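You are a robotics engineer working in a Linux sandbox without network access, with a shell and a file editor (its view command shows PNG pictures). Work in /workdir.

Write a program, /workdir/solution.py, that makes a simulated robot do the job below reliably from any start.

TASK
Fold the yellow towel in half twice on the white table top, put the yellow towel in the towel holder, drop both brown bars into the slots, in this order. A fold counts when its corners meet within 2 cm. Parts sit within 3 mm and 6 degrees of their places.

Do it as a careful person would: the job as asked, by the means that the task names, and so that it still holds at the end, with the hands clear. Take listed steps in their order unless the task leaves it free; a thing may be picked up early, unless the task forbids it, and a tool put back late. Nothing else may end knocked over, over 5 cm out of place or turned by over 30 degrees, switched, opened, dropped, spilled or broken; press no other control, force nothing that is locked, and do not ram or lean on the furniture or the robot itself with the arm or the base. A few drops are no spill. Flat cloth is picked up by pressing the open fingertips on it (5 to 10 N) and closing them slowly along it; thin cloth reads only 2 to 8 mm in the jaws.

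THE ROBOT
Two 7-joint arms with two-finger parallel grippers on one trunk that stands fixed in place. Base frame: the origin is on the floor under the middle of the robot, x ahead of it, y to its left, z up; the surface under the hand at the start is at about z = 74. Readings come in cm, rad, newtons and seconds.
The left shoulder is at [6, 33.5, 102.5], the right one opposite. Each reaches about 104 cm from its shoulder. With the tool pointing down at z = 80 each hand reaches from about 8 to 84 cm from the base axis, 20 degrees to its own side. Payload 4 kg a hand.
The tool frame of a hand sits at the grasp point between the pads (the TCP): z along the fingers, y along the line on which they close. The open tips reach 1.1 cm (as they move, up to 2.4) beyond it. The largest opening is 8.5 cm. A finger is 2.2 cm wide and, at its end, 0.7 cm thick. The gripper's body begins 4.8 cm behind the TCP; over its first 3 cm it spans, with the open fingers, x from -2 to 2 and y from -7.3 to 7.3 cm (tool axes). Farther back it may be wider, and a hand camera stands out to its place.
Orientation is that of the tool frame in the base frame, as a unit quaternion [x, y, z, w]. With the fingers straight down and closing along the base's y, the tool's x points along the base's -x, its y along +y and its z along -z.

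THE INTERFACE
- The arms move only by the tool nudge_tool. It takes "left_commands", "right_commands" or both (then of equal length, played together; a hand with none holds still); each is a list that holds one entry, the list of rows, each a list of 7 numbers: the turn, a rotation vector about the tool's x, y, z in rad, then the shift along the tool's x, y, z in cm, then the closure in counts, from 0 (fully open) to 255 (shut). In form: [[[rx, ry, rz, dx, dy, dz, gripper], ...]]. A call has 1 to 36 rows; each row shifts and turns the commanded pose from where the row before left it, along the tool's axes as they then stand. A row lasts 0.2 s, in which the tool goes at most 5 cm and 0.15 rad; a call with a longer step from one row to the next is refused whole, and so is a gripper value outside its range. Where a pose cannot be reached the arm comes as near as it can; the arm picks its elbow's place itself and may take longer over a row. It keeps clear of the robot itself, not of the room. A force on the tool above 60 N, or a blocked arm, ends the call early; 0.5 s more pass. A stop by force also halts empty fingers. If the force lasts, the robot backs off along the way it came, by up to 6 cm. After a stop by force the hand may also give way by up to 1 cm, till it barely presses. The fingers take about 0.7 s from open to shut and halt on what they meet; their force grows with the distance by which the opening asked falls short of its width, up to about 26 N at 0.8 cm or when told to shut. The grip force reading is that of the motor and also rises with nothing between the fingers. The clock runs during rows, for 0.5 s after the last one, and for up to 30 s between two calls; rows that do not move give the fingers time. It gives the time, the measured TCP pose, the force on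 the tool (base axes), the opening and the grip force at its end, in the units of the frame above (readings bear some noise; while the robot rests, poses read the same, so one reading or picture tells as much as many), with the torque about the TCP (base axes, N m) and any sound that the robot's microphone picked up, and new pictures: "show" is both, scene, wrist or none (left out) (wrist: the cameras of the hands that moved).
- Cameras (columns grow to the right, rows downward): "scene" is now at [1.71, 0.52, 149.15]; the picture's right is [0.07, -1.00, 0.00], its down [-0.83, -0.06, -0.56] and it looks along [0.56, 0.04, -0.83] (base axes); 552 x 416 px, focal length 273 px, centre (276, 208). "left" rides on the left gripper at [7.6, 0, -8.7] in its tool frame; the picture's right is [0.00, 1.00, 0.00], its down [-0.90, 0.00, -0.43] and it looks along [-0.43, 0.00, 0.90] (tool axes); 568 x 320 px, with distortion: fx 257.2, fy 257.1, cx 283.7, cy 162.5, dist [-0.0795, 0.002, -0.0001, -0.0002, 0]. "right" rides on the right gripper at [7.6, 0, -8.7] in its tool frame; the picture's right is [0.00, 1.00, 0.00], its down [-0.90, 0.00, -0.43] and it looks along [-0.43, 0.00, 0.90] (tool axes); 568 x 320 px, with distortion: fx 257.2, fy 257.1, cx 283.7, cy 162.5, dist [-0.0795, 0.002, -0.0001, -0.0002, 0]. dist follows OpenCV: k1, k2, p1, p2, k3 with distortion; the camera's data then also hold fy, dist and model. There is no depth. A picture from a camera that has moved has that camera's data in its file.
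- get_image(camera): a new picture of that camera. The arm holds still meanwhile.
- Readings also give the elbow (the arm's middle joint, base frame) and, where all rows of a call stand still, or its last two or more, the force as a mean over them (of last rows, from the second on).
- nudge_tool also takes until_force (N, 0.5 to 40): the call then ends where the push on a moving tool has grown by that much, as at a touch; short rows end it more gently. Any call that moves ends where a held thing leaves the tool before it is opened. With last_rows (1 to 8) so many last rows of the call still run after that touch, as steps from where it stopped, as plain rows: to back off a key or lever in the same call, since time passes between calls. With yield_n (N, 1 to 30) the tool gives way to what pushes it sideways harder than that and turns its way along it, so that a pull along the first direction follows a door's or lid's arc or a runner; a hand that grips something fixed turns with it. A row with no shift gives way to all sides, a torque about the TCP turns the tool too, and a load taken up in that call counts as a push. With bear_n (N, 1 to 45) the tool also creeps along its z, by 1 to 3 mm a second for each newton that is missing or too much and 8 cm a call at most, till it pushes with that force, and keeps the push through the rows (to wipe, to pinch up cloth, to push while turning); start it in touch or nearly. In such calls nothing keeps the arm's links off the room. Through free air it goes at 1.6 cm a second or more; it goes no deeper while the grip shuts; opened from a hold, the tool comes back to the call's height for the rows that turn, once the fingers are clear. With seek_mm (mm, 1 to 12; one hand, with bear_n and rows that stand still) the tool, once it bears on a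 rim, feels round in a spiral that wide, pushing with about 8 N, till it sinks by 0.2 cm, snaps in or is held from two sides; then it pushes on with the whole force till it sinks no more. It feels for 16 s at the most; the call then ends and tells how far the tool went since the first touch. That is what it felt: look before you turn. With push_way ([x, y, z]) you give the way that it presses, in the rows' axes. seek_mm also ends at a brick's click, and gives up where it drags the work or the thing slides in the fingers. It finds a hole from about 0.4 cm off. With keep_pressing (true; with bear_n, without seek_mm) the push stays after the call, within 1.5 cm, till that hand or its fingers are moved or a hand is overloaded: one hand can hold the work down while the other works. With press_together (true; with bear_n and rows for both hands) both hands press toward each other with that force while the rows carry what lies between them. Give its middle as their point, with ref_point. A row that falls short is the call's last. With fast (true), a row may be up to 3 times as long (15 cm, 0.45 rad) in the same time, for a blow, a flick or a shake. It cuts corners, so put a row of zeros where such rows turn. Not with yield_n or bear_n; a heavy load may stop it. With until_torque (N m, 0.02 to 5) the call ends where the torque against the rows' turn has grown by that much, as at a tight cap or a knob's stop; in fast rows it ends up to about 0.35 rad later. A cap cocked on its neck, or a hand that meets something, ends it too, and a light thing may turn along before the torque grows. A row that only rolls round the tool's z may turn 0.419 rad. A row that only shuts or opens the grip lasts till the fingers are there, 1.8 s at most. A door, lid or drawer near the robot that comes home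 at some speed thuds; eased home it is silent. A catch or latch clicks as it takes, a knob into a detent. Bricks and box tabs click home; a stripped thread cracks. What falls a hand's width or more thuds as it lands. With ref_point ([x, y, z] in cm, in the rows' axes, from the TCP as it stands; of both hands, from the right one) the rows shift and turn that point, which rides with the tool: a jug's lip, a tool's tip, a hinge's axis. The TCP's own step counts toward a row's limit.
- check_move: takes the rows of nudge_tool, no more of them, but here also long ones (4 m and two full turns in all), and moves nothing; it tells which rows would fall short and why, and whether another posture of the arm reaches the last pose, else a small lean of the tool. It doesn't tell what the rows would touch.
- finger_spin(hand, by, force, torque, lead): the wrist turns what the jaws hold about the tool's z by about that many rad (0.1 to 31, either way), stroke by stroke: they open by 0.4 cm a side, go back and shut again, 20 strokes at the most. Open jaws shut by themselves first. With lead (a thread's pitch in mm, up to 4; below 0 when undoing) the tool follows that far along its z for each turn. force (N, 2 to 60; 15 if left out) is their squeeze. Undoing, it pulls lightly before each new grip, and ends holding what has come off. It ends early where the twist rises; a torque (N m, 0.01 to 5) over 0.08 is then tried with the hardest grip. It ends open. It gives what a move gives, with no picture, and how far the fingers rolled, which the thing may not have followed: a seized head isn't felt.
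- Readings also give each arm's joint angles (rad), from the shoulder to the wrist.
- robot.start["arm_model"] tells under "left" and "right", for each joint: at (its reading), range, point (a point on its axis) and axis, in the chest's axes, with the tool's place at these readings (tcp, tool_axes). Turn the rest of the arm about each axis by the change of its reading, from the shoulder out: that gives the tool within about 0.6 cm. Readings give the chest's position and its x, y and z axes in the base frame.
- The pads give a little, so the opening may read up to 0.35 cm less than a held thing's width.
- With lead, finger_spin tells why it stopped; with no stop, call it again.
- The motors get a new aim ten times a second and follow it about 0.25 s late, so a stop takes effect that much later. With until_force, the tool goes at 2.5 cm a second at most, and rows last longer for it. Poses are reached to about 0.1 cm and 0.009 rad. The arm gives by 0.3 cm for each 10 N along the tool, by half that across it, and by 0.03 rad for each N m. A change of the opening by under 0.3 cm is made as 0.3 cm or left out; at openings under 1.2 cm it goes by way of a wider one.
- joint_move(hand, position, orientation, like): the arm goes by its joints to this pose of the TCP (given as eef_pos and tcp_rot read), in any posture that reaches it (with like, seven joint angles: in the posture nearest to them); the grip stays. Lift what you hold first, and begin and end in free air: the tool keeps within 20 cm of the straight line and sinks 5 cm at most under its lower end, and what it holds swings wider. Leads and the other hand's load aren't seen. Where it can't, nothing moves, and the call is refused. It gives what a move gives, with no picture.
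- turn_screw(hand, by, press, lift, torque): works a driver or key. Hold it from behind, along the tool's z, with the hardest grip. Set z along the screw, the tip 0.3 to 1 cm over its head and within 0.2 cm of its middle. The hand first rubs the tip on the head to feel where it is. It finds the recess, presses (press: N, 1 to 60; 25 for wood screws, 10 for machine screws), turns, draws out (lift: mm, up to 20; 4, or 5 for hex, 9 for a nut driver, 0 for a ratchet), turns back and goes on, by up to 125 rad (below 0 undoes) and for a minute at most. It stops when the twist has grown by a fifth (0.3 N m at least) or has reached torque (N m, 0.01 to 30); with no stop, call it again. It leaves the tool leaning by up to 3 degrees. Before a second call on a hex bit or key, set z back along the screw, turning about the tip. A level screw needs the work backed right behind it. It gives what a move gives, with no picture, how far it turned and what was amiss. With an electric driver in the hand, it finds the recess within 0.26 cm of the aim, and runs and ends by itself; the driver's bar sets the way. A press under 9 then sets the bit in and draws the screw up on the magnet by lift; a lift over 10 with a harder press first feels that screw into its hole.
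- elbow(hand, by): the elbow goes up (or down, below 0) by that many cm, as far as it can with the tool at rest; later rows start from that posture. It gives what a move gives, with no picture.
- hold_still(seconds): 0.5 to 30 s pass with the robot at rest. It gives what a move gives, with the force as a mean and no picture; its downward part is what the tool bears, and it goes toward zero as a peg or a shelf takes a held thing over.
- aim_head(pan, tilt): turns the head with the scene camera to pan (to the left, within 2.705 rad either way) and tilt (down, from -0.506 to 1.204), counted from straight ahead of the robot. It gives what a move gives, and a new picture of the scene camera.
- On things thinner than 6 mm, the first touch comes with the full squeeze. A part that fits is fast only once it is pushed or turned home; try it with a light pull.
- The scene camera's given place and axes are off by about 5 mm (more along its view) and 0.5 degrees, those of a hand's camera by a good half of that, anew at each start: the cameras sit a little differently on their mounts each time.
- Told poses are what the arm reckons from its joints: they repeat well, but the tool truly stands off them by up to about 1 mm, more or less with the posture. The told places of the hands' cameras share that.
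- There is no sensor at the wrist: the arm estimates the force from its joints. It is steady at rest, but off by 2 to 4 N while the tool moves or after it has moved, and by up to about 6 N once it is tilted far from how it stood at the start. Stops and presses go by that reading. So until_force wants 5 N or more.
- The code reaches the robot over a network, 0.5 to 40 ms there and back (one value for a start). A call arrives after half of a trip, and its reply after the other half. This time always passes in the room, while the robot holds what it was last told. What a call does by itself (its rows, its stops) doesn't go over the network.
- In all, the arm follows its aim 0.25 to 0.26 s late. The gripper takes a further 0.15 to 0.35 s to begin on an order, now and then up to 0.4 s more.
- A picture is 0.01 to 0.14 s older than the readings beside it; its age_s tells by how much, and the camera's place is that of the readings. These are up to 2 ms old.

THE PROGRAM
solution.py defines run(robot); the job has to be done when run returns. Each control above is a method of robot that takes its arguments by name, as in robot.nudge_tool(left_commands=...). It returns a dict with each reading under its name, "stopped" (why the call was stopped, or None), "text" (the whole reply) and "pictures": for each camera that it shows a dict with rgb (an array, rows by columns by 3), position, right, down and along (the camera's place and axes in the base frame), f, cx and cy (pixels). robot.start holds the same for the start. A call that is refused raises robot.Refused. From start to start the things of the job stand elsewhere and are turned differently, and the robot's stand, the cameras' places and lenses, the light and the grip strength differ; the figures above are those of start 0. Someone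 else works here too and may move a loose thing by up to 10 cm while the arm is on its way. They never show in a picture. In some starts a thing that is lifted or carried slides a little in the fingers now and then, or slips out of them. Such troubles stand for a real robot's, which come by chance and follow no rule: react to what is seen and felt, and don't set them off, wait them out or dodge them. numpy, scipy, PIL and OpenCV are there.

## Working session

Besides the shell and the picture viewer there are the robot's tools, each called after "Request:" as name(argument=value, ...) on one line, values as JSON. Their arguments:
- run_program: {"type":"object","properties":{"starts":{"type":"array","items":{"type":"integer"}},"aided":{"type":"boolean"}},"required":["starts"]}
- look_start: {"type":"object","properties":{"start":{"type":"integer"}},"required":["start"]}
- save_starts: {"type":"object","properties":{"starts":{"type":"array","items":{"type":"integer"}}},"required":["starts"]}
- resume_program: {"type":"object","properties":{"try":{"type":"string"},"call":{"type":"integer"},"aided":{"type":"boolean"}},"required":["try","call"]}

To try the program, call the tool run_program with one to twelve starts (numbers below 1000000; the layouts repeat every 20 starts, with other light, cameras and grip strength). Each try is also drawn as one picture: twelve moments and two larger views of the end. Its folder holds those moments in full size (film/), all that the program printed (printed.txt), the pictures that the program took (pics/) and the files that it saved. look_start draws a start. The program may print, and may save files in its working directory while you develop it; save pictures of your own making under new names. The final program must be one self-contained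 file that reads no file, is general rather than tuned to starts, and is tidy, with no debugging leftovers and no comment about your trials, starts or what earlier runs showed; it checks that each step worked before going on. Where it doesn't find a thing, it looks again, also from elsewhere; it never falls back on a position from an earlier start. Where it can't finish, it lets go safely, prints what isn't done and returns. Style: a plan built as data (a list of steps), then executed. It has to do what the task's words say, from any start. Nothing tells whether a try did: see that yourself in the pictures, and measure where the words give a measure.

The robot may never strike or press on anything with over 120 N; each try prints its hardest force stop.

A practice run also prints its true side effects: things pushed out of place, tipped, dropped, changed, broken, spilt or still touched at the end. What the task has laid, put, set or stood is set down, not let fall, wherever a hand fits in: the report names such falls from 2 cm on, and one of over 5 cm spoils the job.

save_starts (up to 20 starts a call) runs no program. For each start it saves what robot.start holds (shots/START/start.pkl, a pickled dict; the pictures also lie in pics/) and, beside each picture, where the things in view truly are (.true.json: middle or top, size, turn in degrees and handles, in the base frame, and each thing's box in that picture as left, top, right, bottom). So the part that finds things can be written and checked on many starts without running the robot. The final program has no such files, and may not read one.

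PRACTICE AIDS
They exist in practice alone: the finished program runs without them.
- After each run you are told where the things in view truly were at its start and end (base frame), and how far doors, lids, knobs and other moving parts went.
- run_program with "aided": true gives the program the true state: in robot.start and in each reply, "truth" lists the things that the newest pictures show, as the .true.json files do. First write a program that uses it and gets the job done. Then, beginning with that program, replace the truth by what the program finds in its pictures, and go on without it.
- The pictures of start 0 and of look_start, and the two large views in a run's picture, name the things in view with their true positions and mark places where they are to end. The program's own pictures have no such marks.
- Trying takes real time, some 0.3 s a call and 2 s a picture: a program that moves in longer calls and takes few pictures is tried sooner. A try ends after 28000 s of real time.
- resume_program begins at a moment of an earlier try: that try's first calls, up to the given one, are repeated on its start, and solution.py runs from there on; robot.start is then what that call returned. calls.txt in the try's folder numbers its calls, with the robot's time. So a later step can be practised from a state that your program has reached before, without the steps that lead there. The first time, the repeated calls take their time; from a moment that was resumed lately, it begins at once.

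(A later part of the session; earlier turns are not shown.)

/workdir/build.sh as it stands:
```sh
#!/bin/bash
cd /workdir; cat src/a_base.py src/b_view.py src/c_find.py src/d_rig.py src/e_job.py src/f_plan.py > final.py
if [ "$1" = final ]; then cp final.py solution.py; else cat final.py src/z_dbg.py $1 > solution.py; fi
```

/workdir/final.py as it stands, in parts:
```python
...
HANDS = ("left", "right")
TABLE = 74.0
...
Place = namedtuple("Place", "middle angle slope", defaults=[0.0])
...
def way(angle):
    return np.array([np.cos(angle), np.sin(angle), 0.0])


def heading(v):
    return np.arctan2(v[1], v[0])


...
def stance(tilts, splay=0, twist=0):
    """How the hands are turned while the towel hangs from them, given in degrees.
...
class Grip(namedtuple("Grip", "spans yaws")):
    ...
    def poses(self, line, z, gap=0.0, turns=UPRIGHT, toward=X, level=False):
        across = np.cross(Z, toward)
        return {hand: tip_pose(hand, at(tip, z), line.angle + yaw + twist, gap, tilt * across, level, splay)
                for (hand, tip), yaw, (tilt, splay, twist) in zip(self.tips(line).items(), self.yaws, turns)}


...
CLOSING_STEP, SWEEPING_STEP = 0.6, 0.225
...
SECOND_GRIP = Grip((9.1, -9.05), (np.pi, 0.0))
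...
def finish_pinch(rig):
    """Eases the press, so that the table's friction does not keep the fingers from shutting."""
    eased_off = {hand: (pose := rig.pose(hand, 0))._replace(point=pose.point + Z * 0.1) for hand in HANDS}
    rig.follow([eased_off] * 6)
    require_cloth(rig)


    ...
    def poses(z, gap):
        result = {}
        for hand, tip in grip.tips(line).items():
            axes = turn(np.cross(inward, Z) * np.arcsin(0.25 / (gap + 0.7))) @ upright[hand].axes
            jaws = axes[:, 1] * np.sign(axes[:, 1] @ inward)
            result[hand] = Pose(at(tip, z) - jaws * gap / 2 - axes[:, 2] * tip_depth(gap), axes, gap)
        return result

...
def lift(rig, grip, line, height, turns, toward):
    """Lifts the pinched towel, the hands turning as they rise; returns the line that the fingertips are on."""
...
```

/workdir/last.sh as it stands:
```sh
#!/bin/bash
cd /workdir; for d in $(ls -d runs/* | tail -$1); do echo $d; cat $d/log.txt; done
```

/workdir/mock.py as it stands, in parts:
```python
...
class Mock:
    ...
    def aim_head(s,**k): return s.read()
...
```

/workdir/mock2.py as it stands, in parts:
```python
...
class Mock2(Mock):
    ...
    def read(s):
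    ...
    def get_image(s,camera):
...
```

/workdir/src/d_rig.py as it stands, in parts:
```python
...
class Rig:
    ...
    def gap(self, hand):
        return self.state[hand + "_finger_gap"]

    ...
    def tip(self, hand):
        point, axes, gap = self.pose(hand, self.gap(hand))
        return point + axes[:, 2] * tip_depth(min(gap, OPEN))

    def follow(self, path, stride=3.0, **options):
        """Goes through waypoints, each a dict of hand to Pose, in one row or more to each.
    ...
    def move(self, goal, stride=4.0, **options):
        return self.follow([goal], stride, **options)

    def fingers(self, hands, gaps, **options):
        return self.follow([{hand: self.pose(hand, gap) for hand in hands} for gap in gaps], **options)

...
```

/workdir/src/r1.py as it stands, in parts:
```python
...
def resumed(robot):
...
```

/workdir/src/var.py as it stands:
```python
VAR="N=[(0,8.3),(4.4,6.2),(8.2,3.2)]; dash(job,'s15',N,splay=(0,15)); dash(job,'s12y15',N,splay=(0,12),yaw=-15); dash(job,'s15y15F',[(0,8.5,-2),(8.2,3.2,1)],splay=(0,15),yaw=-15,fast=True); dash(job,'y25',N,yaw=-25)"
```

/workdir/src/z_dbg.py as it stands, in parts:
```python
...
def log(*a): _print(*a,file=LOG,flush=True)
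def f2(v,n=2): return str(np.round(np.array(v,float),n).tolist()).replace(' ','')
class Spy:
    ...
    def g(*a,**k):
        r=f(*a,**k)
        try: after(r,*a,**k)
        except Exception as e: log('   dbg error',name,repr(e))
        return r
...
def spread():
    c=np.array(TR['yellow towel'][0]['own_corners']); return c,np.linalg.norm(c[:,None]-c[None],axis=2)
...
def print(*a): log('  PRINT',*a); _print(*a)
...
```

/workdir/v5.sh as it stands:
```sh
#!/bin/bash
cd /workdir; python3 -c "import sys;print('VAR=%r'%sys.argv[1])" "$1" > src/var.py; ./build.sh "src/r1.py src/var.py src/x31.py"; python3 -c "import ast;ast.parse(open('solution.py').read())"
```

View /workdir/v/a.png

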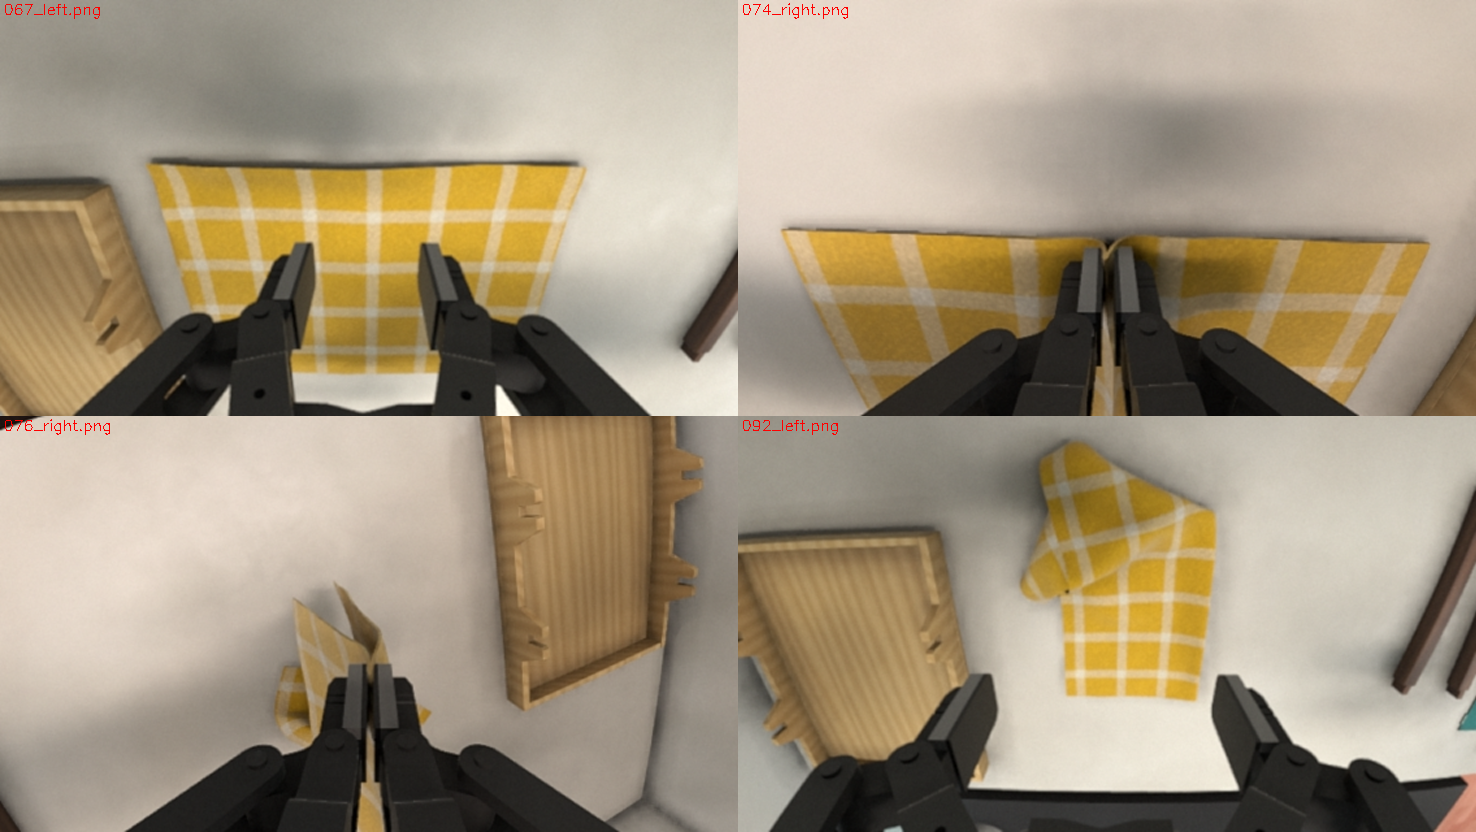

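```bash
cd /workdir && cat > src/x32.py <<'EOF'
def peek(rig,w):
    rig.robot.get_image(camera='right'); c,d=spread(); s=rig.state
    log('%-6s'%w,'z %.1f'%(rig.tip('right')[2]-TABLE),'gaps',rig.gap('left'),rig.gap('right'),s['left_grasp_force'],s['right_grasp_force'],'Fz',s['right_force'][2],'c3-c0',f2(c[3]-c[0],1),'c2-c1',f2(c[2]-c[1],1),'c1-c0',f2(c[1]-c[0],1))
def here(rig,g):
    l,r=rig.tip('left'),rig.tip('right'); a=heading(l-r); return Place(l-way(a)*g.spans[0],a)
def steplift(job,turns,hs=(0.8,1.6,3,5,8,12,18),g=SECOND_GRIP,fn=lambda s:s):
    rig=job.rig; line=here(rig,g); peek(rig,'start')
    for h in hs:
        rig.move(g.poses(line,TABLE+h,0.,turns*fn(h/18),-Y),1.8); peek(rig,'')
def run(robot):
    job,name=resumed(robot); exec(VAR,globals(),dict(job=job,rig=job.rig))
    robot.aim_head(pan=2.0,tilt=-0.4)
EOF
sed 's/x31/x32/' v5.sh > v6.sh; chmod +x v6.sh; python3 mkres3.py 135_278:57 > src/r1.py; ./v6.sh "peek(rig,'start'); lift(rig,SECOND_GRIP,here(rig,SECOND_GRIP),17.8,stance((0,18)),-Y); peek(rig,'up'); l=here(rig,SECOND_GRIP); swing(rig,SECOND_GRIP,l,l,stance((0,18)),stance((0,18),5,12),-Y); peek(rig,'twist')"
```

```text
(no output)
```

Request:
resume_program(try="135_start278", call=57, aided=true)

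```text
start 278: the program ran to its end; ended at 133 s after 7 calls; force stops 0; side effects: yellow towel is still touched; picture: runs/136_start278/film.png
truly, at the start (base frame, cm): yellow towel middle [38.2, 4.9, 74.1], its own corners [[54.9, 24.1, 74.1], [25.8, 27.1, 74.1], [21.5, -14.0, 74.1], [50.6, -17.4, 74.1]], 100% lying open; white table top top [53.5, -16.5, 74.0], turned 90.0 degrees; towel holder top [39.0, 40.5, 74.8], turned 90.0 degrees; holder bar middle [48.7, -23.0, 75.0], turned 176.0 degrees; holder bar middle [47.7, -30.1, 75.0], turned -177.0 degrees; towel holder middle [39.0, 40.5, 77.0], turned -90.0 degrees; teal mailer left inner wall middle [33.5, -38.8, 74.1], turned to 0.0 degrees (shut 90.0, open 0.0); teal mailer left lid wing middle [49.6, -46.6, 74.1], turned to 0.0 degrees (shut 90.0, open 0.0); teal mailer left back ear middle [41.4, -45.4, 74.1], turned to 0.0 degrees (shut 90.0, open 0.0); teal mailer left wall top middle [33.5, -41.8, 74.1], turned to 0.0 degrees (shut 90.0, open 0.0); teal mailer left outer wall middle [33.5, -44.7, 74.1], turned to -0.0 degrees (shut 90.0, open 0.0)
truly, at the end (base frame, cm): yellow towel middle [48.4, 10.4, 82.6], its own corners [[34.9, 12.0, 78.4], [35.3, 8.6, 77.9], [41.6, 5.4, 74.2], [53.4, 18.9, 74.1]], 17% lying open; white table top top [53.5, -16.5, 74.0], turned 90.0 degrees; towel holder top [39.0, 40.5, 74.8], turned 90.0 degrees; holder bar middle [48.7, -23.0, 75.0], turned 176.0 degrees; towel holder middle [39.0, 40.5, 77.0], turned -90.0 degrees
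truly, parts that move: teal mailer left inner wall turns from 90 (shut) to 0 (open) degrees: 0 at the start, 0 to 0 on the way, 0 at the end; teal mailer left lid wing turns from 90 (shut) to 0 (open) degrees: 0 at the start, 0 to 0 on the way, 0 at the end; teal mailer left back ear turns from 90 (shut) to 0 (open) degrees: 0 at the start, 0 to 0 on the way, 0 at the end; teal mailer left wall top turns from 90 (shut) to 0 (open) degrees: 0 at the start, 0 to 0 on the way, 0 at the end; teal mailer left outer wall turns from 90 (shut) to 0 (open) degrees: -0 at the start, -0 to -0 on the way, -0 at the end; teal mailer back wall turns from 90 (shut) to 0 (open) degrees: -0 at the start, -0 to -0 on the way, -0 at the end; teal mailer right outer wall turns from 90 (shut) to 0 (open) degrees: -0 at the start, -0 to -0 on the way, -0 at the end; teal mailer right back ear turns from 90 (shut) to 0 (open) degrees: 0 at the start, 0 to 0 on the way, 0 at the end
```

```bash
cd /workdir && ./last.sh 1; ./v6.sh "steplift(job,stance((0,18),5,12))"
```

```text
runs/136_start278
135_278:57
start  z 0.4 gaps 0.22 0.41 18.9 4.6 Fz 7.6 c3-c0 [0.3,0.3,-0.1] c2-c1 [0.4,0.1,-0.2] c1-c0 [-1.0,-26.3,0.1]
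   #3 hang [[18.4,6.9,-4.2],[6.5,-6.6,-4.1],[1.7,-0.7,-0.5]] gaps 0.22 0.22 19.6 43.8
up     z 17.4 gaps 0.22 0.22 19.6 43.8 Fz 0.2 c3-c0 [18.4,6.9,-4.2] c2-c1 [4.8,-5.9,-3.7] c1-c0 [1.7,-0.7,-0.4]
twist  z 17.4 gaps 0.22 0.22 19.0 44.1 Fz 0.0 c3-c0 [18.5,6.9,-4.3] c2-c1 [6.3,-3.2,-3.7] c1-c0 [0.4,-3.4,-0.5]
```

Request:
resume_program(try="135_start278", call=57, aided=true)

```text
start 278: the program ran to its end; ended at 133 s after 16 calls; force stops 0; side effects: yellow towel is still touched; picture: runs/137_start278/film.png
truly, at the start (base frame, cm): yellow towel middle [38.2, 4.9, 74.1], its own corners [[54.9, 24.1, 74.1], [25.8, 27.1, 74.1], [21.5, -14.0, 74.1], [50.6, -17.4, 74.1]], 100% lying open; white table top top [53.5, -16.5, 74.0], turned 90.0 degrees; towel holder top [39.0, 40.5, 74.8], turned 90.0 degrees; holder bar middle [48.7, -23.0, 75.0], turned 176.0 degrees; holder bar middle [47.7, -30.1, 75.0], turned -177.0 degrees; towel holder middle [39.0, 40.5, 77.0], turned -90.0 degrees; teal mailer left inner wall middle [33.5, -38.8, 74.1], turned to 0.0 degrees (shut 90.0, open 0.0); teal mailer left lid wing middle [49.6, -46.6, 74.1], turned to 0.0 degrees (shut 90.0, open 0.0); teal mailer left back ear middle [41.4, -45.4, 74.1], turned to 0.0 degrees (shut 90.0, open 0.0); teal mailer left wall top middle [33.5, -41.8, 74.1], turned to 0.0 degrees (shut 90.0, open 0.0); teal mailer left outer wall middle [33.5, -44.7, 74.1], turned to -0.0 degrees (shut 90.0, open 0.0)
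truly, at the end (base frame, cm): yellow towel middle [45.7, 10.1, 85.5], its own corners [[35.2, 11.9, 79.1], [35.8, 10.0, 78.4], [36.2, 10.1, 78.3], [36.9, 11.6, 77.8]], 8% lying open; white table top top [53.5, -16.5, 74.0], turned 90.0 degrees; towel holder top [39.0, 40.5, 74.8], turned 90.0 degrees; holder bar middle [48.7, -23.0, 75.0], turned 176.0 degrees; towel holder middle [39.0, 40.5, 77.0], turned -90.0 degrees
truly, parts that move: teal mailer left inner wall turns from 90 (shut) to 0 (open) degrees: 0 at the start, 0 to 0 on the way, 0 at the end; teal mailer left lid wing turns from 90 (shut) to 0 (open) degrees: 0 at the start, 0 to 0 on the way, 0 at the end; teal mailer left back ear turns from 90 (shut) to 0 (open) degrees: 0 at the start, 0 to 0 on the way, 0 at the end; teal mailer left wall top turns from 90 (shut) to 0 (open) degrees: 0 at the start, 0 to 0 on the way, 0 at the end; teal mailer left outer wall turns from 90 (shut) to 0 (open) degrees: -0 at the start, -0 to -0 on the way, -0 at the end
```

```bash
cd /workdir && ./last.sh 1
```

```text
runs/137_start278
135_278:57
start  z 0.4 gaps 0.22 0.41 18.9 4.6 Fz 7.6 c3-c0 [0.3,0.3,-0.1] c2-c1 [0.4,0.1,-0.2] c1-c0 [-1.0,-26.3,0.1]
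       z 0.4 gaps 0.22 0.22 19.6 43.8 Fz 3.0 c3-c0 [0.3,0.2,-0.1] c2-c1 [0.4,0.1,-0.2] c1-c0 [-0.8,-26.4,0.1]
       z 1.4 gaps 0.22 0.22 19.0 44.1 Fz -0.7 c3-c0 [0.3,0.2,-0.1] c2-c1 [0.3,0.2,-0.2] c1-c0 [-0.8,-26.4,0.1]
       z 3.0 gaps 0.22 0.22 19.3 43.8 Fz -0.9 c3-c0 [0.4,0.1,-0.1] c2-c1 [0.3,0.2,-0.2] c1-c0 [-0.6,-25.4,0.1]
       z 5.0 gaps 0.22 0.22 19.1 44.1 Fz -0.5 c3-c0 [0.5,0.1,-0.1] c2-c1 [0.3,0.2,-0.2] c1-c0 [-0.5,-23.2,0.1]
       z 8.0 gaps 0.22 0.22 19.5 43.4 Fz -0.4 c3-c0 [0.4,0.1,-0.1] c2-c1 [0.3,0.2,-0.2] c1-c0 [-0.5,-19.0,0.1]
       z 12.0 gaps 0.22 0.22 19.1 43.5 Fz -0.4 c3-c0 [0.6,0.1,-0.1] c2-c1 [0.3,0.2,-0.1] c1-c0 [0.1,-10.5,0.0]
       z 18.0 gaps 0.22 0.22 19.2 44.0 Fz -0.1 c3-c0 [1.6,-0.3,-1.3] c2-c1 [0.4,0.1,-0.1] c1-c0 [0.5,-1.7,-0.7]
```

```bash
cd /workdir && python3 - <<'EOF'
import glob,re
for d in sorted(glob.glob('runs/090_*')+glob.glob('runs/124_*')+glob.glob('runs/135_*')):
    L=open(d+'/log.txt').read().split('fold the towel in half again\n')[1].split('\n')
    g=[l for l in L if re.search(r'#\d+ gaps',l)][0].split()[2:]; h=[l for l in L if ' hang ' in l][0]
    print(d[5:],' '.join(g),'|',h.split('gaps ')[1],h.split('hang ')[1].split(']')[0][1:]+']')
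EOF
grep -h -E '^5[0-9] ' runs/110_start220/calls.txt | cut -c1-150; cat src/x25_unpinch.py
```

```text
090_start160 0.46 0.57 8.3 5.9 | 0.46 0.57 8.2 6.0 [0.6,0.1,-0.1]
090_start162 0.51 0.61 5.0 9.9 | 0.51 0.61 4.7 9.8 [0.4,0.1,-0.1]
090_start165 0.48 0.48 4.3 5.2 | 0.33 0.24 25.7 26.4 [0.5,0.1,-0.1]
090_start166 0.33 0.33 7.2 8.5 | 0.27 0.27 5.9 8.2 [0.4,0.2,-0.1]
090_start168 0.35 0.49 11.4 12.3 | 0.35 0.43 11.5 11.4 [0.4,0.0,-0.1]
090_start169 0.4 0.52 3.1 6.2 | 0.23 0.49 23.8 4.5 [0.3,0.1,-0.1]
090_start170 0.48 0.36 11.8 39.0 | 0.43 0.36 11.8 38.2 [0.4,0.0,-0.1]
090_start173 0.48 0.51 8.9 9.3 | 0.48 0.48 8.9 7.9 [0.3,0.0,-0.2]
090_start174 0.57 0.39 6.1 34.8 | 0.52 0.36 5.6 34.7 [0.4,0.1,-0.1]
090_start176 0.52 0.4 6.1 23.8 | 0.48 0.4 6.3 23.8 [0.4,0.1,-0.1]
090_start177 0.37 0.37 34.7 34.7 | 0.37 0.37 34.3 35.0 [0.4,0.1,-0.1]
090_start178 0.29 0.36 6.5 44.9 | 0.29 0.36 5.8 45.1 [0.3,0.1,-0.1]
124_start240 0.48 0.48 6.7 8.6 | 0.45 0.45 7.0 8.7 [0.3,-0.3,0.0]
124_start241 0.51 0.55 5.7 7.1 | 0.51 0.51 4.9 6.2 [0.0,-0.4,0.1]
124_start242 0.48 0.48 8.1 7.9 | 0.48 0.44 8.3 7.6 [0.3,-0.6,0.0]
124_start243 0.48 0.48 8.2 7.6 | 0.48 0.48 8.2 6.2 [0.4,-0.5,-0.1]
124_start244 0.53 0.38 5.4 4.2 | 0.53 0.32 4.7 2.4 [0.8,-0.8,-0.2]
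124_start245 0.4 0.4 5.3 25.9 | 0.36 0.36 5.0 25.6 [0.1,-0.2,-0.1]
124_start248 0.4 0.49 4.5 6.9 | 0.23 0.43 28.7 6.9 [0.4,-0.6,0.0]
124_start249 0.39 0.39 4.4 3.6 | 0.25 0.25 25.8 25.6 [1.3,-1.9,-1.3]
124_start250 0.48 0.28 11.4 11.7 | 0.48 0.28 11.1 10.7 [0.8,-0.4,-0.1]
124_start256 0.53 0.42 4.3 22.9 | 0.23 0.34 22.6 23.3 [0.6,-0.3,-0.2]
124_start257 0.32 0.36 43.4 14.1 | 0.32 0.32 42.9 14.1 [0.4,-0.4,-0.6]
124_start258 0.43 0.47 5.2 3.1 | 0.23 0.23 27.0 26.6 [1.3,-0.2,-0.4]
135_start260 0.53 0.65 8.6 10.6 | 0.53 0.6 7.7 8.9 [0.7,-0.2,-0.9]
135_start261 0.39 0.39 9.7 13.8 | 0.39 0.39 9.2 12.6 [0.7,-0.1,-0.5]
135_start262 0.43 0.36 12.6 42.2 | 0.43 0.36 12.6 42.3 [0.9,-0.2,-0.6]
135_start263 0.48 0.48 6.5 9.2 | 0.48 0.48 6.5 8.6 [0.3,-1.3,-0.1]
135_start264 0.37 0.44 30.7 9.6 | 0.37 0.44 30.7 9.9 [0.6,-0.4,-0.3]
135_start265 0.43 0.48 10.8 12.0 | 0.43 0.43 9.0 11.0 [0.5,-0.5,-0.2]
135_start268 0.27 0.48 32.3 3.6 | 0.27 0.24 32.9 33.1 [0.9,-0.2,-0.9]
135_start269 0.41 0.44 6.6 8.7 | 0.41 0.44 6.1 7.9 [0.6,-0.1,-0.1]
135_start270 0.4 0.36 8.9 34.9 | 0.4 0.36 8.3 34.4 [0.6,-0.1,-0.4]
135_start276 0.45 0.39 5.2 25.7 | 0.39 0.39 4.8 26.2 [0.2,-0.4,-0.3]
135_start277 0.36 0.36 10.4 41.5 | 0.36 0.36 10.1 41.7 [0.5,-0.1,-0.4]
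135_start278 0.22 0.41 19.1 4.8 | 0.22 0.22 19.4 44.2 [17.4,7.5,-4.3]
50 95.0 s nudge_tool
51 97.2 s nudge_tool
52 101.5 s nudge_tool
53 103.2 s nudge_tool
54 105.7 s nudge_tool
55 109.9 s nudge_tool
56 117.2 s nudge_tool
57 119.5 s nudge_tool
58 120.9 s nudge_tool
59 123.0 s joint_move
def unpinch(rig, grip, line, press):
    """Sets the pinched cloth back on the table and strokes it flat with the opening fingertips."""
    rig.move(grip.poses(line, TABLE + 0.6, level=True), 0.7)
    rig.fingers(HANDS, [0] * 5, bear_n=press)
    poses, gaps = {hand: rig.pose(hand, None) for hand in HANDS}, np.arange(1.3, STROKE_GAP, STROKING_STEP)
    rig.follow([{hand: Pose(point + axes[:, 2] * (tip_depth(gaps[0]) - tip_depth(gap)), axes, order)
                 for hand, (point, axes, _) in poses.items()}
                for gap, order in zip(np.pad(gaps, (1, 2), "edge"), np.pad(gaps, (0, 3), "edge"))], bear_n=press)
    rig.shift(HANDS, Z * 8, OPEN)
```

```bash
cd /workdir && cat >> src/x32.py <<'EOF'
def again(job,gap,up=0.9,press=10,g=SECOND_GRIP):
    rig=job.rig; line=here(rig,g); peek(rig,'start')
    rig.move(g.poses(line,TABLE+up,0.,level=True),0.3); peek(rig,'eased')
    rig.follow([g.poses(line,TABLE+up,gap,level=True)]*4); peek(rig,'open')
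    rig.fingers(HANDS,[gap]*8,bear_n=press); peek(rig,'press')
    rig.fingers(HANDS,[*np.arange(gap-CLOSING_STEP,1.1,-CLOSING_STEP),0],bear_n=press); finish_pinch(rig)
    lift(rig,g,line,17.8,stance((0,18),5,12),-Y); peek(rig,'up'); c,d=spread(); log('hang',f2((c-rig.tip('right'))[[0,3,2,1],2],1))
EOF
./v6.sh "again(job,2.2)"
```

```text
(no output)
```

Request:
resume_program(try="135_start278", call=57, aided=true)

```text
start 278: the program ran to its end; ended at 141 s after 14 calls; force stops 0; side effects: yellow towel is still touched; picture: runs/138_start278/film.png
truly, at the start (base frame, cm): yellow towel middle [38.2, 4.9, 74.1], its own corners [[54.9, 24.1, 74.1], [25.8, 27.1, 74.1], [21.5, -14.0, 74.1], [50.6, -17.4, 74.1]], 100% lying open; white table top top [53.5, -16.5, 74.0], turned 90.0 degrees; towel holder top [39.0, 40.5, 74.8], turned 90.0 degrees; holder bar middle [48.7, -23.0, 75.0], turned 176.0 degrees; holder bar middle [47.7, -30.1, 75.0], turned -177.0 degrees; towel holder middle [39.0, 40.5, 77.0], turned -90.0 degrees; teal mailer left inner wall middle [33.5, -38.8, 74.1], turned to 0.0 degrees (shut 90.0, open 0.0); teal mailer left lid wing middle [49.6, -46.6, 74.1], turned to 0.0 degrees (shut 90.0, open 0.0); teal mailer left back ear middle [41.4, -45.4, 74.1], turned to 0.0 degrees (shut 90.0, open 0.0); teal mailer left wall top middle [33.5, -41.8, 74.1], turned to 0.0 degrees (shut 90.0, open 0.0); teal mailer left outer wall middle [33.5, -44.7, 74.1], turned to -0.0 degrees (shut 90.0, open 0.0)
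truly, at the end (base frame, cm): yellow towel middle [48.6, 10.5, 82.6], its own corners [[35.8, 12.0, 78.3], [35.4, 8.1, 78.0], [42.3, 5.5, 74.1], [50.6, 17.7, 74.1]], 19% lying open; towel holder top [39.0, 40.5, 74.8], turned 90.0 degrees; holder bar middle [48.7, -23.0, 75.0], turned 176.0 degrees; towel holder middle [39.0, 40.5, 77.0], turned -90.0 degrees
truly, parts that move: teal mailer left inner wall turns from 90 (shut) to 0 (open) degrees: 0 at the start, 0 to 0 on the way, 0 at the end; teal mailer left lid wing turns from 90 (shut) to 0 (open) degrees: 0 at the start, 0 to 0 on the way, 0 at the end; teal mailer left back ear turns from 90 (shut) to 0 (open) degrees: 0 at the start, 0 to 0 on the way, 0 at the end; teal mailer left wall top turns from 90 (shut) to 0 (open) degrees: 0 at the start, 0 to 0 on the way, 0 at the end; teal mailer left outer wall turns from 90 (shut) to 0 (open) degrees: -0 at the start, -0 to -0 on the way, -0 at the end
```

```bash
cd /workdir && ./last.sh 1; ./v6.sh "again(job,4.3)"
```

```text
runs/138_start278
135_278:57
start  z 0.4 gaps 0.22 0.41 18.9 4.6 Fz 7.6 c3-c0 [0.3,0.3,-0.1] c2-c1 [0.4,0.1,-0.2] c1-c0 [-1.0,-26.3,0.1]
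eased  z 0.4 gaps 0.22 0.22 19.6 43.8 Fz 2.8 c3-c0 [0.3,0.3,-0.2] c2-c1 [0.4,0.1,-0.2] c1-c0 [-0.7,-26.4,0.0]
open   z 0.9 gaps 2.26 2.26 0.1 0.0 Fz 0.4 c3-c0 [0.4,0.2,-0.1] c2-c1 [0.4,0.1,-0.2] c1-c0 [-1.0,-28.0,0.1]
press  z 0.4 gaps 2.29 2.26 0.4 0.1 Fz 8.9 c3-c0 [0.4,0.1,-0.1] c2-c1 [0.4,0.1,-0.2] c1-c0 [-1.1,-28.1,0.1]
   #10 gaps 0.22 0.37 39.5 5.3
   #12 hang [[14.7,5.8,-4.3],[6.4,-6.6,-4.2],[-0.5,-4.2,-0.3]] gaps 0.22 0.22 39.4 43.7
up     z 17.5 gaps 0.22 0.22 39.4 43.7 Fz -0.3 c3-c0 [14.7,5.8,-4.3] c2-c1 [6.9,-2.7,-3.9] c1-c0 [-0.5,-3.9,-0.3]
hang [-13.1,-17.4,-17.3,-13.4]
```

Request:
resume_program(try="135_start278", call=57, aided=true)

```text
start 278: the program ran to its end; ended at 139 s after 14 calls; force stops 0; side effects: yellow towel is still touched; picture: runs/139_start278/film.png
truly, at the start (base frame, cm): yellow towel middle [38.2, 4.9, 74.1], its own corners [[54.9, 24.1, 74.1], [25.8, 27.1, 74.1], [21.5, -14.0, 74.1], [50.6, -17.4, 74.1]], 100% lying open; white table top top [53.5, -16.5, 74.0], turned 90.0 degrees; towel holder top [39.0, 40.5, 74.8], turned 90.0 degrees; holder bar middle [48.7, -23.0, 75.0], turned 176.0 degrees; holder bar middle [47.7, -30.1, 75.0], turned -177.0 degrees; towel holder middle [39.0, 40.5, 77.0], turned -90.0 degrees; teal mailer left inner wall middle [33.5, -38.8, 74.1], turned to 0.0 degrees (shut 90.0, open 0.0); teal mailer left lid wing middle [49.6, -46.6, 74.1], turned to 0.0 degrees (shut 90.0, open 0.0); teal mailer left back ear middle [41.4, -45.4, 74.1], turned to 0.0 degrees (shut 90.0, open 0.0); teal mailer left wall top middle [33.5, -41.8, 74.1], turned to 0.0 degrees (shut 90.0, open 0.0); teal mailer left outer wall middle [33.5, -44.7, 74.1], turned to -0.0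 degrees (shut 90.0, open 0.0)
truly, at the end (base frame, cm): yellow towel middle [47.7, 10.5, 84.6], its own corners [[36.6, 12.1, 78.2], [36.1, 9.8, 79.2], [44.6, 9.7, 74.1], [43.6, 15.6, 74.1]], 12% lying open; towel holder top [39.0, 40.5, 74.8], turned 90.0 degrees; holder bar middle [48.7, -23.0, 75.0], turned 176.0 degrees; towel holder middle [39.0, 40.5, 77.0], turned -90.0 degrees
truly, parts that move: teal mailer left inner wall turns from 90 (shut) to 0 (open) degrees: 0 at the start, 0 to 0 on the way, 0 at the end; teal mailer left lid wing turns from 90 (shut) to 0 (open) degrees: 0 at the start, 0 to 0 on the way, 0 at the end; teal mailer left back ear turns from 90 (shut) to 0 (open) degrees: 0 at the start, 0 to 0 on the way, 0 at the end; teal mailer left wall top turns from 90 (shut) to 0 (open) degrees: 0 at the start, 0 to 0 on the way, 0 at the end; teal mailer left outer wall turns from 90 (shut) to 0 (open) degrees: -0 at the start, -0 to -0 on the way, -0 at the end
```

```bash
cd /workdir && ./last.sh 1
```

```text
runs/139_start278
135_278:57
start  z 0.4 gaps 0.22 0.41 18.9 4.6 Fz 7.6 c3-c0 [0.3,0.3,-0.1] c2-c1 [0.4,0.1,-0.2] c1-c0 [-1.0,-26.3,0.1]
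eased  z 0.4 gaps 0.22 0.22 19.6 43.8 Fz 2.8 c3-c0 [0.3,0.3,-0.2] c2-c1 [0.4,0.1,-0.2] c1-c0 [-0.7,-26.4,0.0]
open   z 0.9 gaps 4.25 4.37 0.1 0.0 Fz 0.6 c3-c0 [0.3,0.1,-0.1] c2-c1 [0.3,0.2,-0.2] c1-c0 [-1.0,-28.7,0.1]
press  z 0.3 gaps 4.29 4.4 1.7 2.0 Fz 10.4 c3-c0 [0.3,0.1,-0.1] c2-c1 [0.4,0.2,-0.2] c1-c0 [-0.8,-28.6,0.1]
   #10 gaps 0.44 1.0 15.5 42.9
   #12 hang [[7.0,3.5,-4.1],[8.0,-2.4,-4.1],[-0.4,-2.2,1.0]] gaps 0.37 1.0 12.2 42.6
up     z 17.5 gaps 0.37 1.0 12.2 42.6 Fz -0.9 c3-c0 [7.0,3.5,-4.1] c2-c1 [8.4,-0.2,-5.1] c1-c0 [-0.4,-2.2,1.0]
hang [-13.3,-17.4,-17.4,-12.3]
```

```bash
cd /workdir && ls runs/139_start278/pics runs/137_start278/pics | grep right.png | tr '\n' ' '; cat > crop.py <<'EOF'
import sys,cv2,numpy as np
out=sys.argv[1]; cols=int(sys.argv[2]); x0,y0,x1,y1=map(int,sys.argv[3].split(',')); sc=float(sys.argv[4]); ims=[]
for f in sys.argv[5:]:
    im=cv2.resize(cv2.imread(f)[y0:y1,x0:x1],None,fx=sc,fy=sc,interpolation=cv2.INTER_CUBIC); im=np.uint8(255*(im/255.)**0.7)
    cv2.putText(im,f.split('/')[1][:3]+f.split('/')[1][-4:]+' '+f.split('/')[-1][:5],(3,14),0,0.5,(0,0,255),1); ims.append(im)
while len(ims)%cols: ims.append(ims[0]*0)
cv2.imwrite(out,np.vstack([np.hstack(ims[i:i+cols]) for i in range(0,len(ims),cols)]))
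EOF
python3 crop.py v/a.png 4 234,150,334,270 4 $(ls runs/137_start278/pics/*right.png | sed -n '1p;2p;3p;5p;7p;8p') $(ls runs/139_start278/pics/*right.png | sed -n '5p;7p') runs/135_start263/pics/07[2-7]_right.png runs/135_start277/pics/07[2-7]_right.png
```

```text
076_right.png 078_right.png 080_right.png 082_right.png 084_right.png 087_right.png 089_right.png 091_right.png 076_right.png 078_right.png 080_right.png 083_right.png 086_right.png 089_right.png 090_right.png 
```

View /workdir/v/a.png

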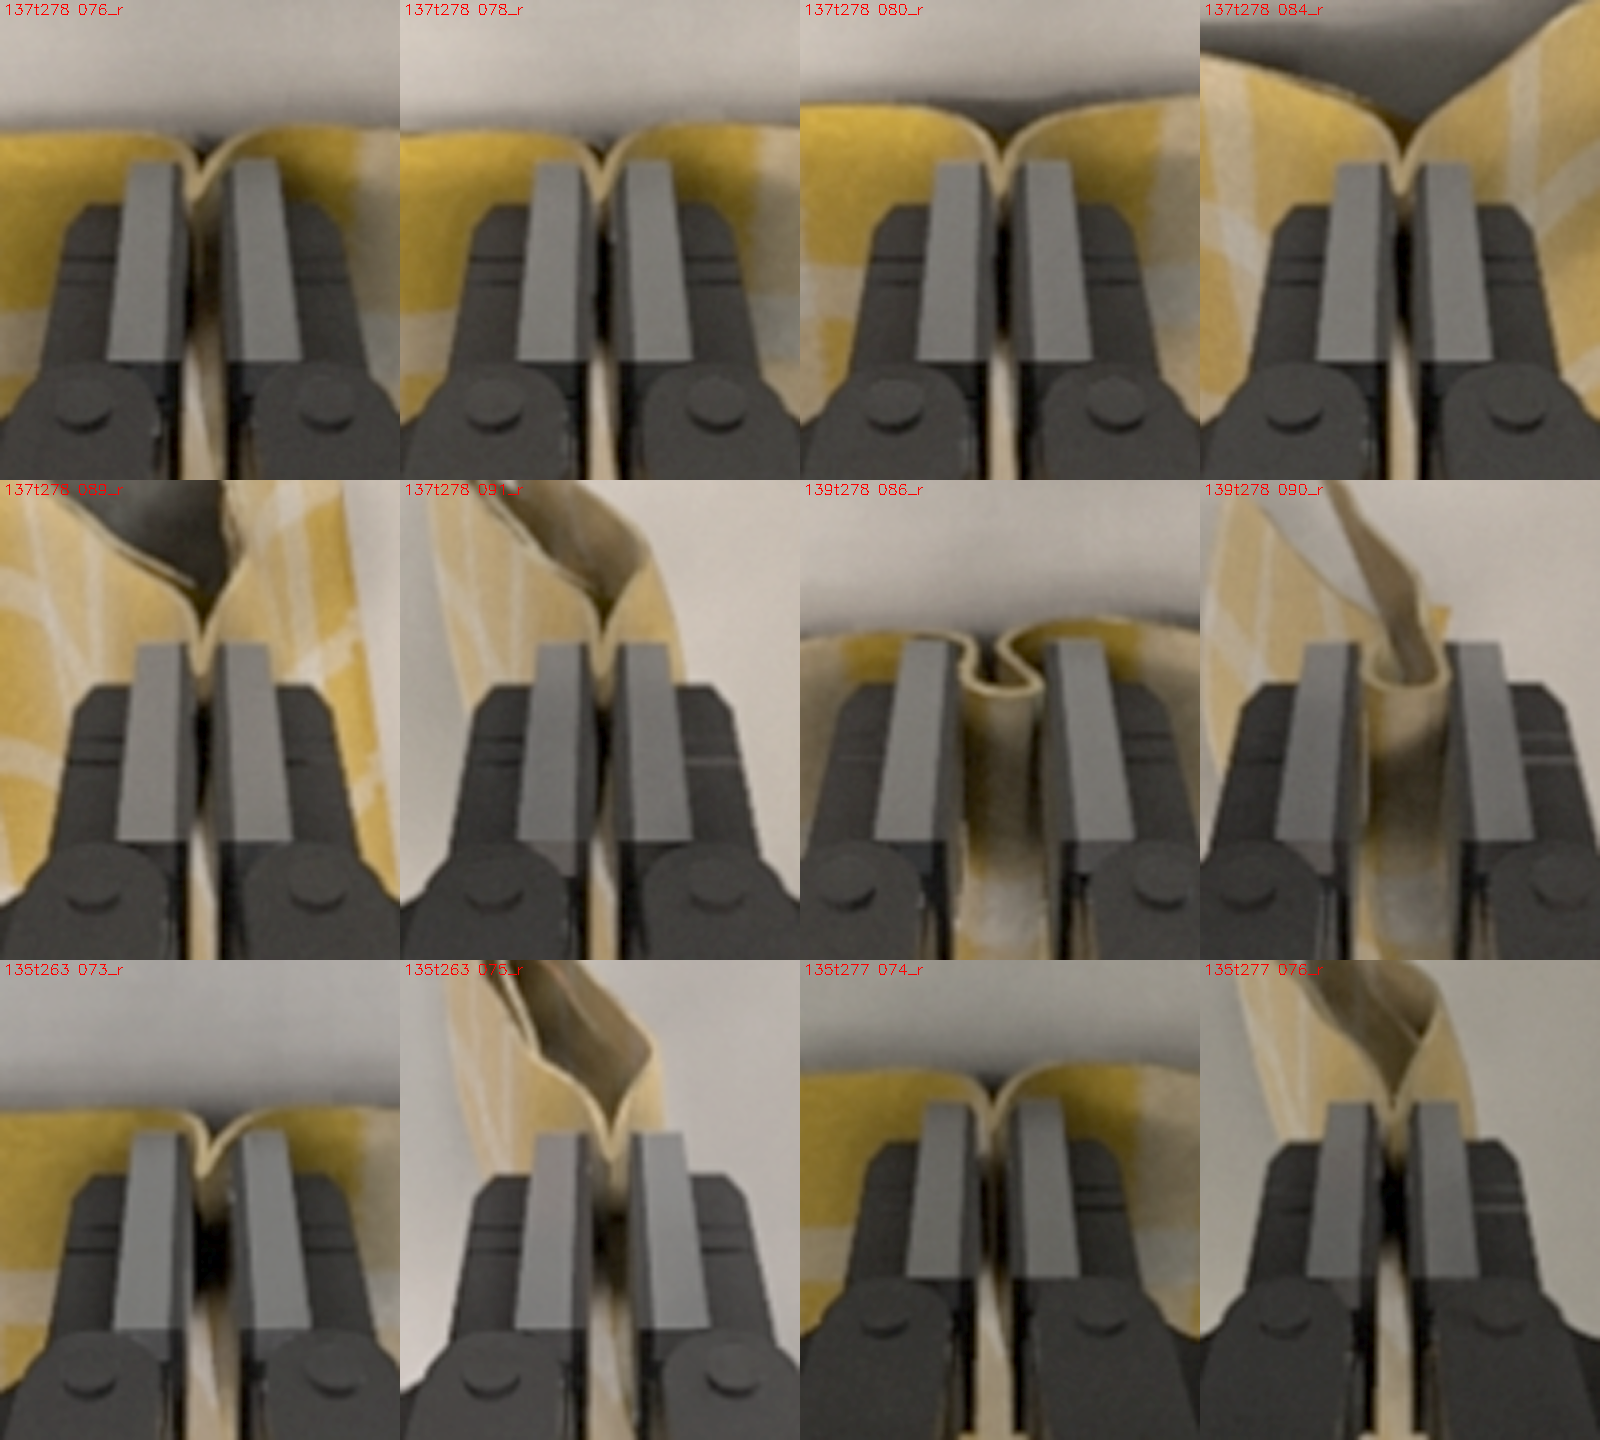

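```bash
cd /workdir && ls runs | cut -d_ -f1 | sort | uniq -c | awk '$1>=3{printf "%s(%s) ",$2,$1}'; echo; grep -n "SECOND_G[A-Z]*.*=\|SECOND_GRIP =" src/e_job_*.py | cut -c1-170; cat src/x26.py; ls runs/090_start165; for r in 091 092 093 094 095 096 097 098; do for d in runs/${r}_*; do echo $d; grep -E "gaps|hang" $d/log.txt | head -3 | cut -c1-140; done; done 2>/dev/null | head -50
```

```text
004(4) 005(4) 008(4) 009(12) 010(6) 011(12) 012(12) 013(12) 014(12) 015(12) 020(12) 029(12) 056(12) 061(12) 067(12) 070(12) 071(12) 075(10) 081(12) 083(10) 090(12) 109(10) 110(10) 111(10) 124(12) 135(12) 
src/e_job_071.py:112:SECOND_GRIP = Grip((8.6, -9.55), (np.pi, 0.0))
src/e_job_071.py:113:SECOND_GAP, SECOND_PRESS, SECOND_SHIFT = 4.3, 10, 0.0
src/e_job_081.py:113:SECOND_GRIP = Grip((8.6, -9.55), (np.pi, 0.0))
src/e_job_081.py:114:SECOND_GAP, SECOND_PRESS = 4.3, 10
src/e_job_124.py:114:SECOND_GRIP = Grip((9.1, -9.05), (np.pi, 0.0))
src/e_job_124.py:115:SECOND_GAP, SECOND_PRESS, SECOND_SHIFT = 4.3, 10, -0.12
src/e_job_old.py:107:SECOND_GRIP = Grip((8.6, -8.6), (np.pi, 0.0), 0.0)
src/e_job_old.py:115:SECOND_GAP, SECOND_SHIFT, HEM_INSET = 4.3, 0.0, 2.15
src/e_job_v3.py:112:SECOND_GRIP = Grip((9.1, -9.05), (np.pi, 0.0))
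src/e_job_v3.py:113:SECOND_GAP, SECOND_PRESS, SECOND_SHIFT = 4.3, 10, -0.12
src/e_job_wide.py:104:SECOND_GRIP = Grip((8.6, -8.6), (np.pi, 0.0))
src/e_job_wide.py:106:FIRST_GAP, SECOND_GAP = 4.2, 8.0
def peek(rig,w):
    rig.robot.get_image(camera='right'); c,d=spread(); log('   #%d'%SPY.n,w,f2(c[[3,2,1]]-c[0],1),'c0',f2(c[0],1),'g',rig.gap('left'),rig.gap('right'))
_release=release
def release(rig,opening):
    peek(rig,'end'); _release(rig,opening)
def run(robot):
    job,name=resumed(robot); globals()['NAME']=name; log('VAR',STAGES,VAR); exec(VAR,globals())
    try:
        if '1' in STAGES: TAG[0]='fold'; fold_once(job)
        if '2' in STAGES: TAG[0]='fold again'; fold_twice(job)
        if '3' in STAGES: TAG[0]='put'; stow_towel(job); stowed(job); c,d=spread(); log('  final',f2(c[[3,2,1]]-c[0],1))
        else: measure_towel(job,int(max(STAGES)))
    except (Trouble,robot.Refused) as e: log('trouble',e)
    pickle.dump(HIST,open('hist.pkl','wb')); away(robot)
calls.txt
film
film.png
hist.pkl
log.txt
pics
printed.txt
solution.py
runs/091_start165
   #12 gaps 0.53 0.4 5.9 26.0
   #14 hang [[0.4,0.1,-0.1],[0.9,-26.2,-0.1],[0.5,-26.5,0.1]] gaps 0.48 0.4 5.9 25.5
   #16 hang [[0.2,-0.3,-0.1],[0.5,-0.9,-0.5],[0.3,-1.1,-0.4]] gaps 0.48 0.4 5.0 26.1
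runs/092_start166
   #12 gaps 0.36 0.36 12.1 39.8
   #14 hang [[0.4,0.1,-0.1],[0.9,-26.0,-0.1],[0.6,-26.4,0.1]] gaps 0.36 0.36 12.1 39.5
   #16 hang [[0.4,-0.2,-0.3],[0.7,-1.9,-0.6],[0.2,-2.4,-0.5]] gaps 0.36 0.36 11.6 39.9
runs/093_start165
runs/094_start158
runs/095_start165
runs/096_start158
runs/097_start165
   #16 gaps 0.88 0.55 10.9 4.5
   #18 hang [[0.7,0.5,-0.2],[0.4,-25.3,-0.2],[0.4,-26.1,0.0]] gaps 0.59 0.24 3.5 25.9
runs/098_start165
   #12 gaps 0.33 0.59 24.8 2.8
   #14 hang [[0.5,0.0,-0.1],[0.7,-26.2,-0.1],[0.4,-26.5,0.1]] gaps 0.33 0.24 24.9 25.9
   #16 hang [[1.1,-0.6,-1.2],[1.6,-2.1,-1.3],[0.8,-2.1,-1.2]] gaps 0.33 0.24 24.8 25.8
```

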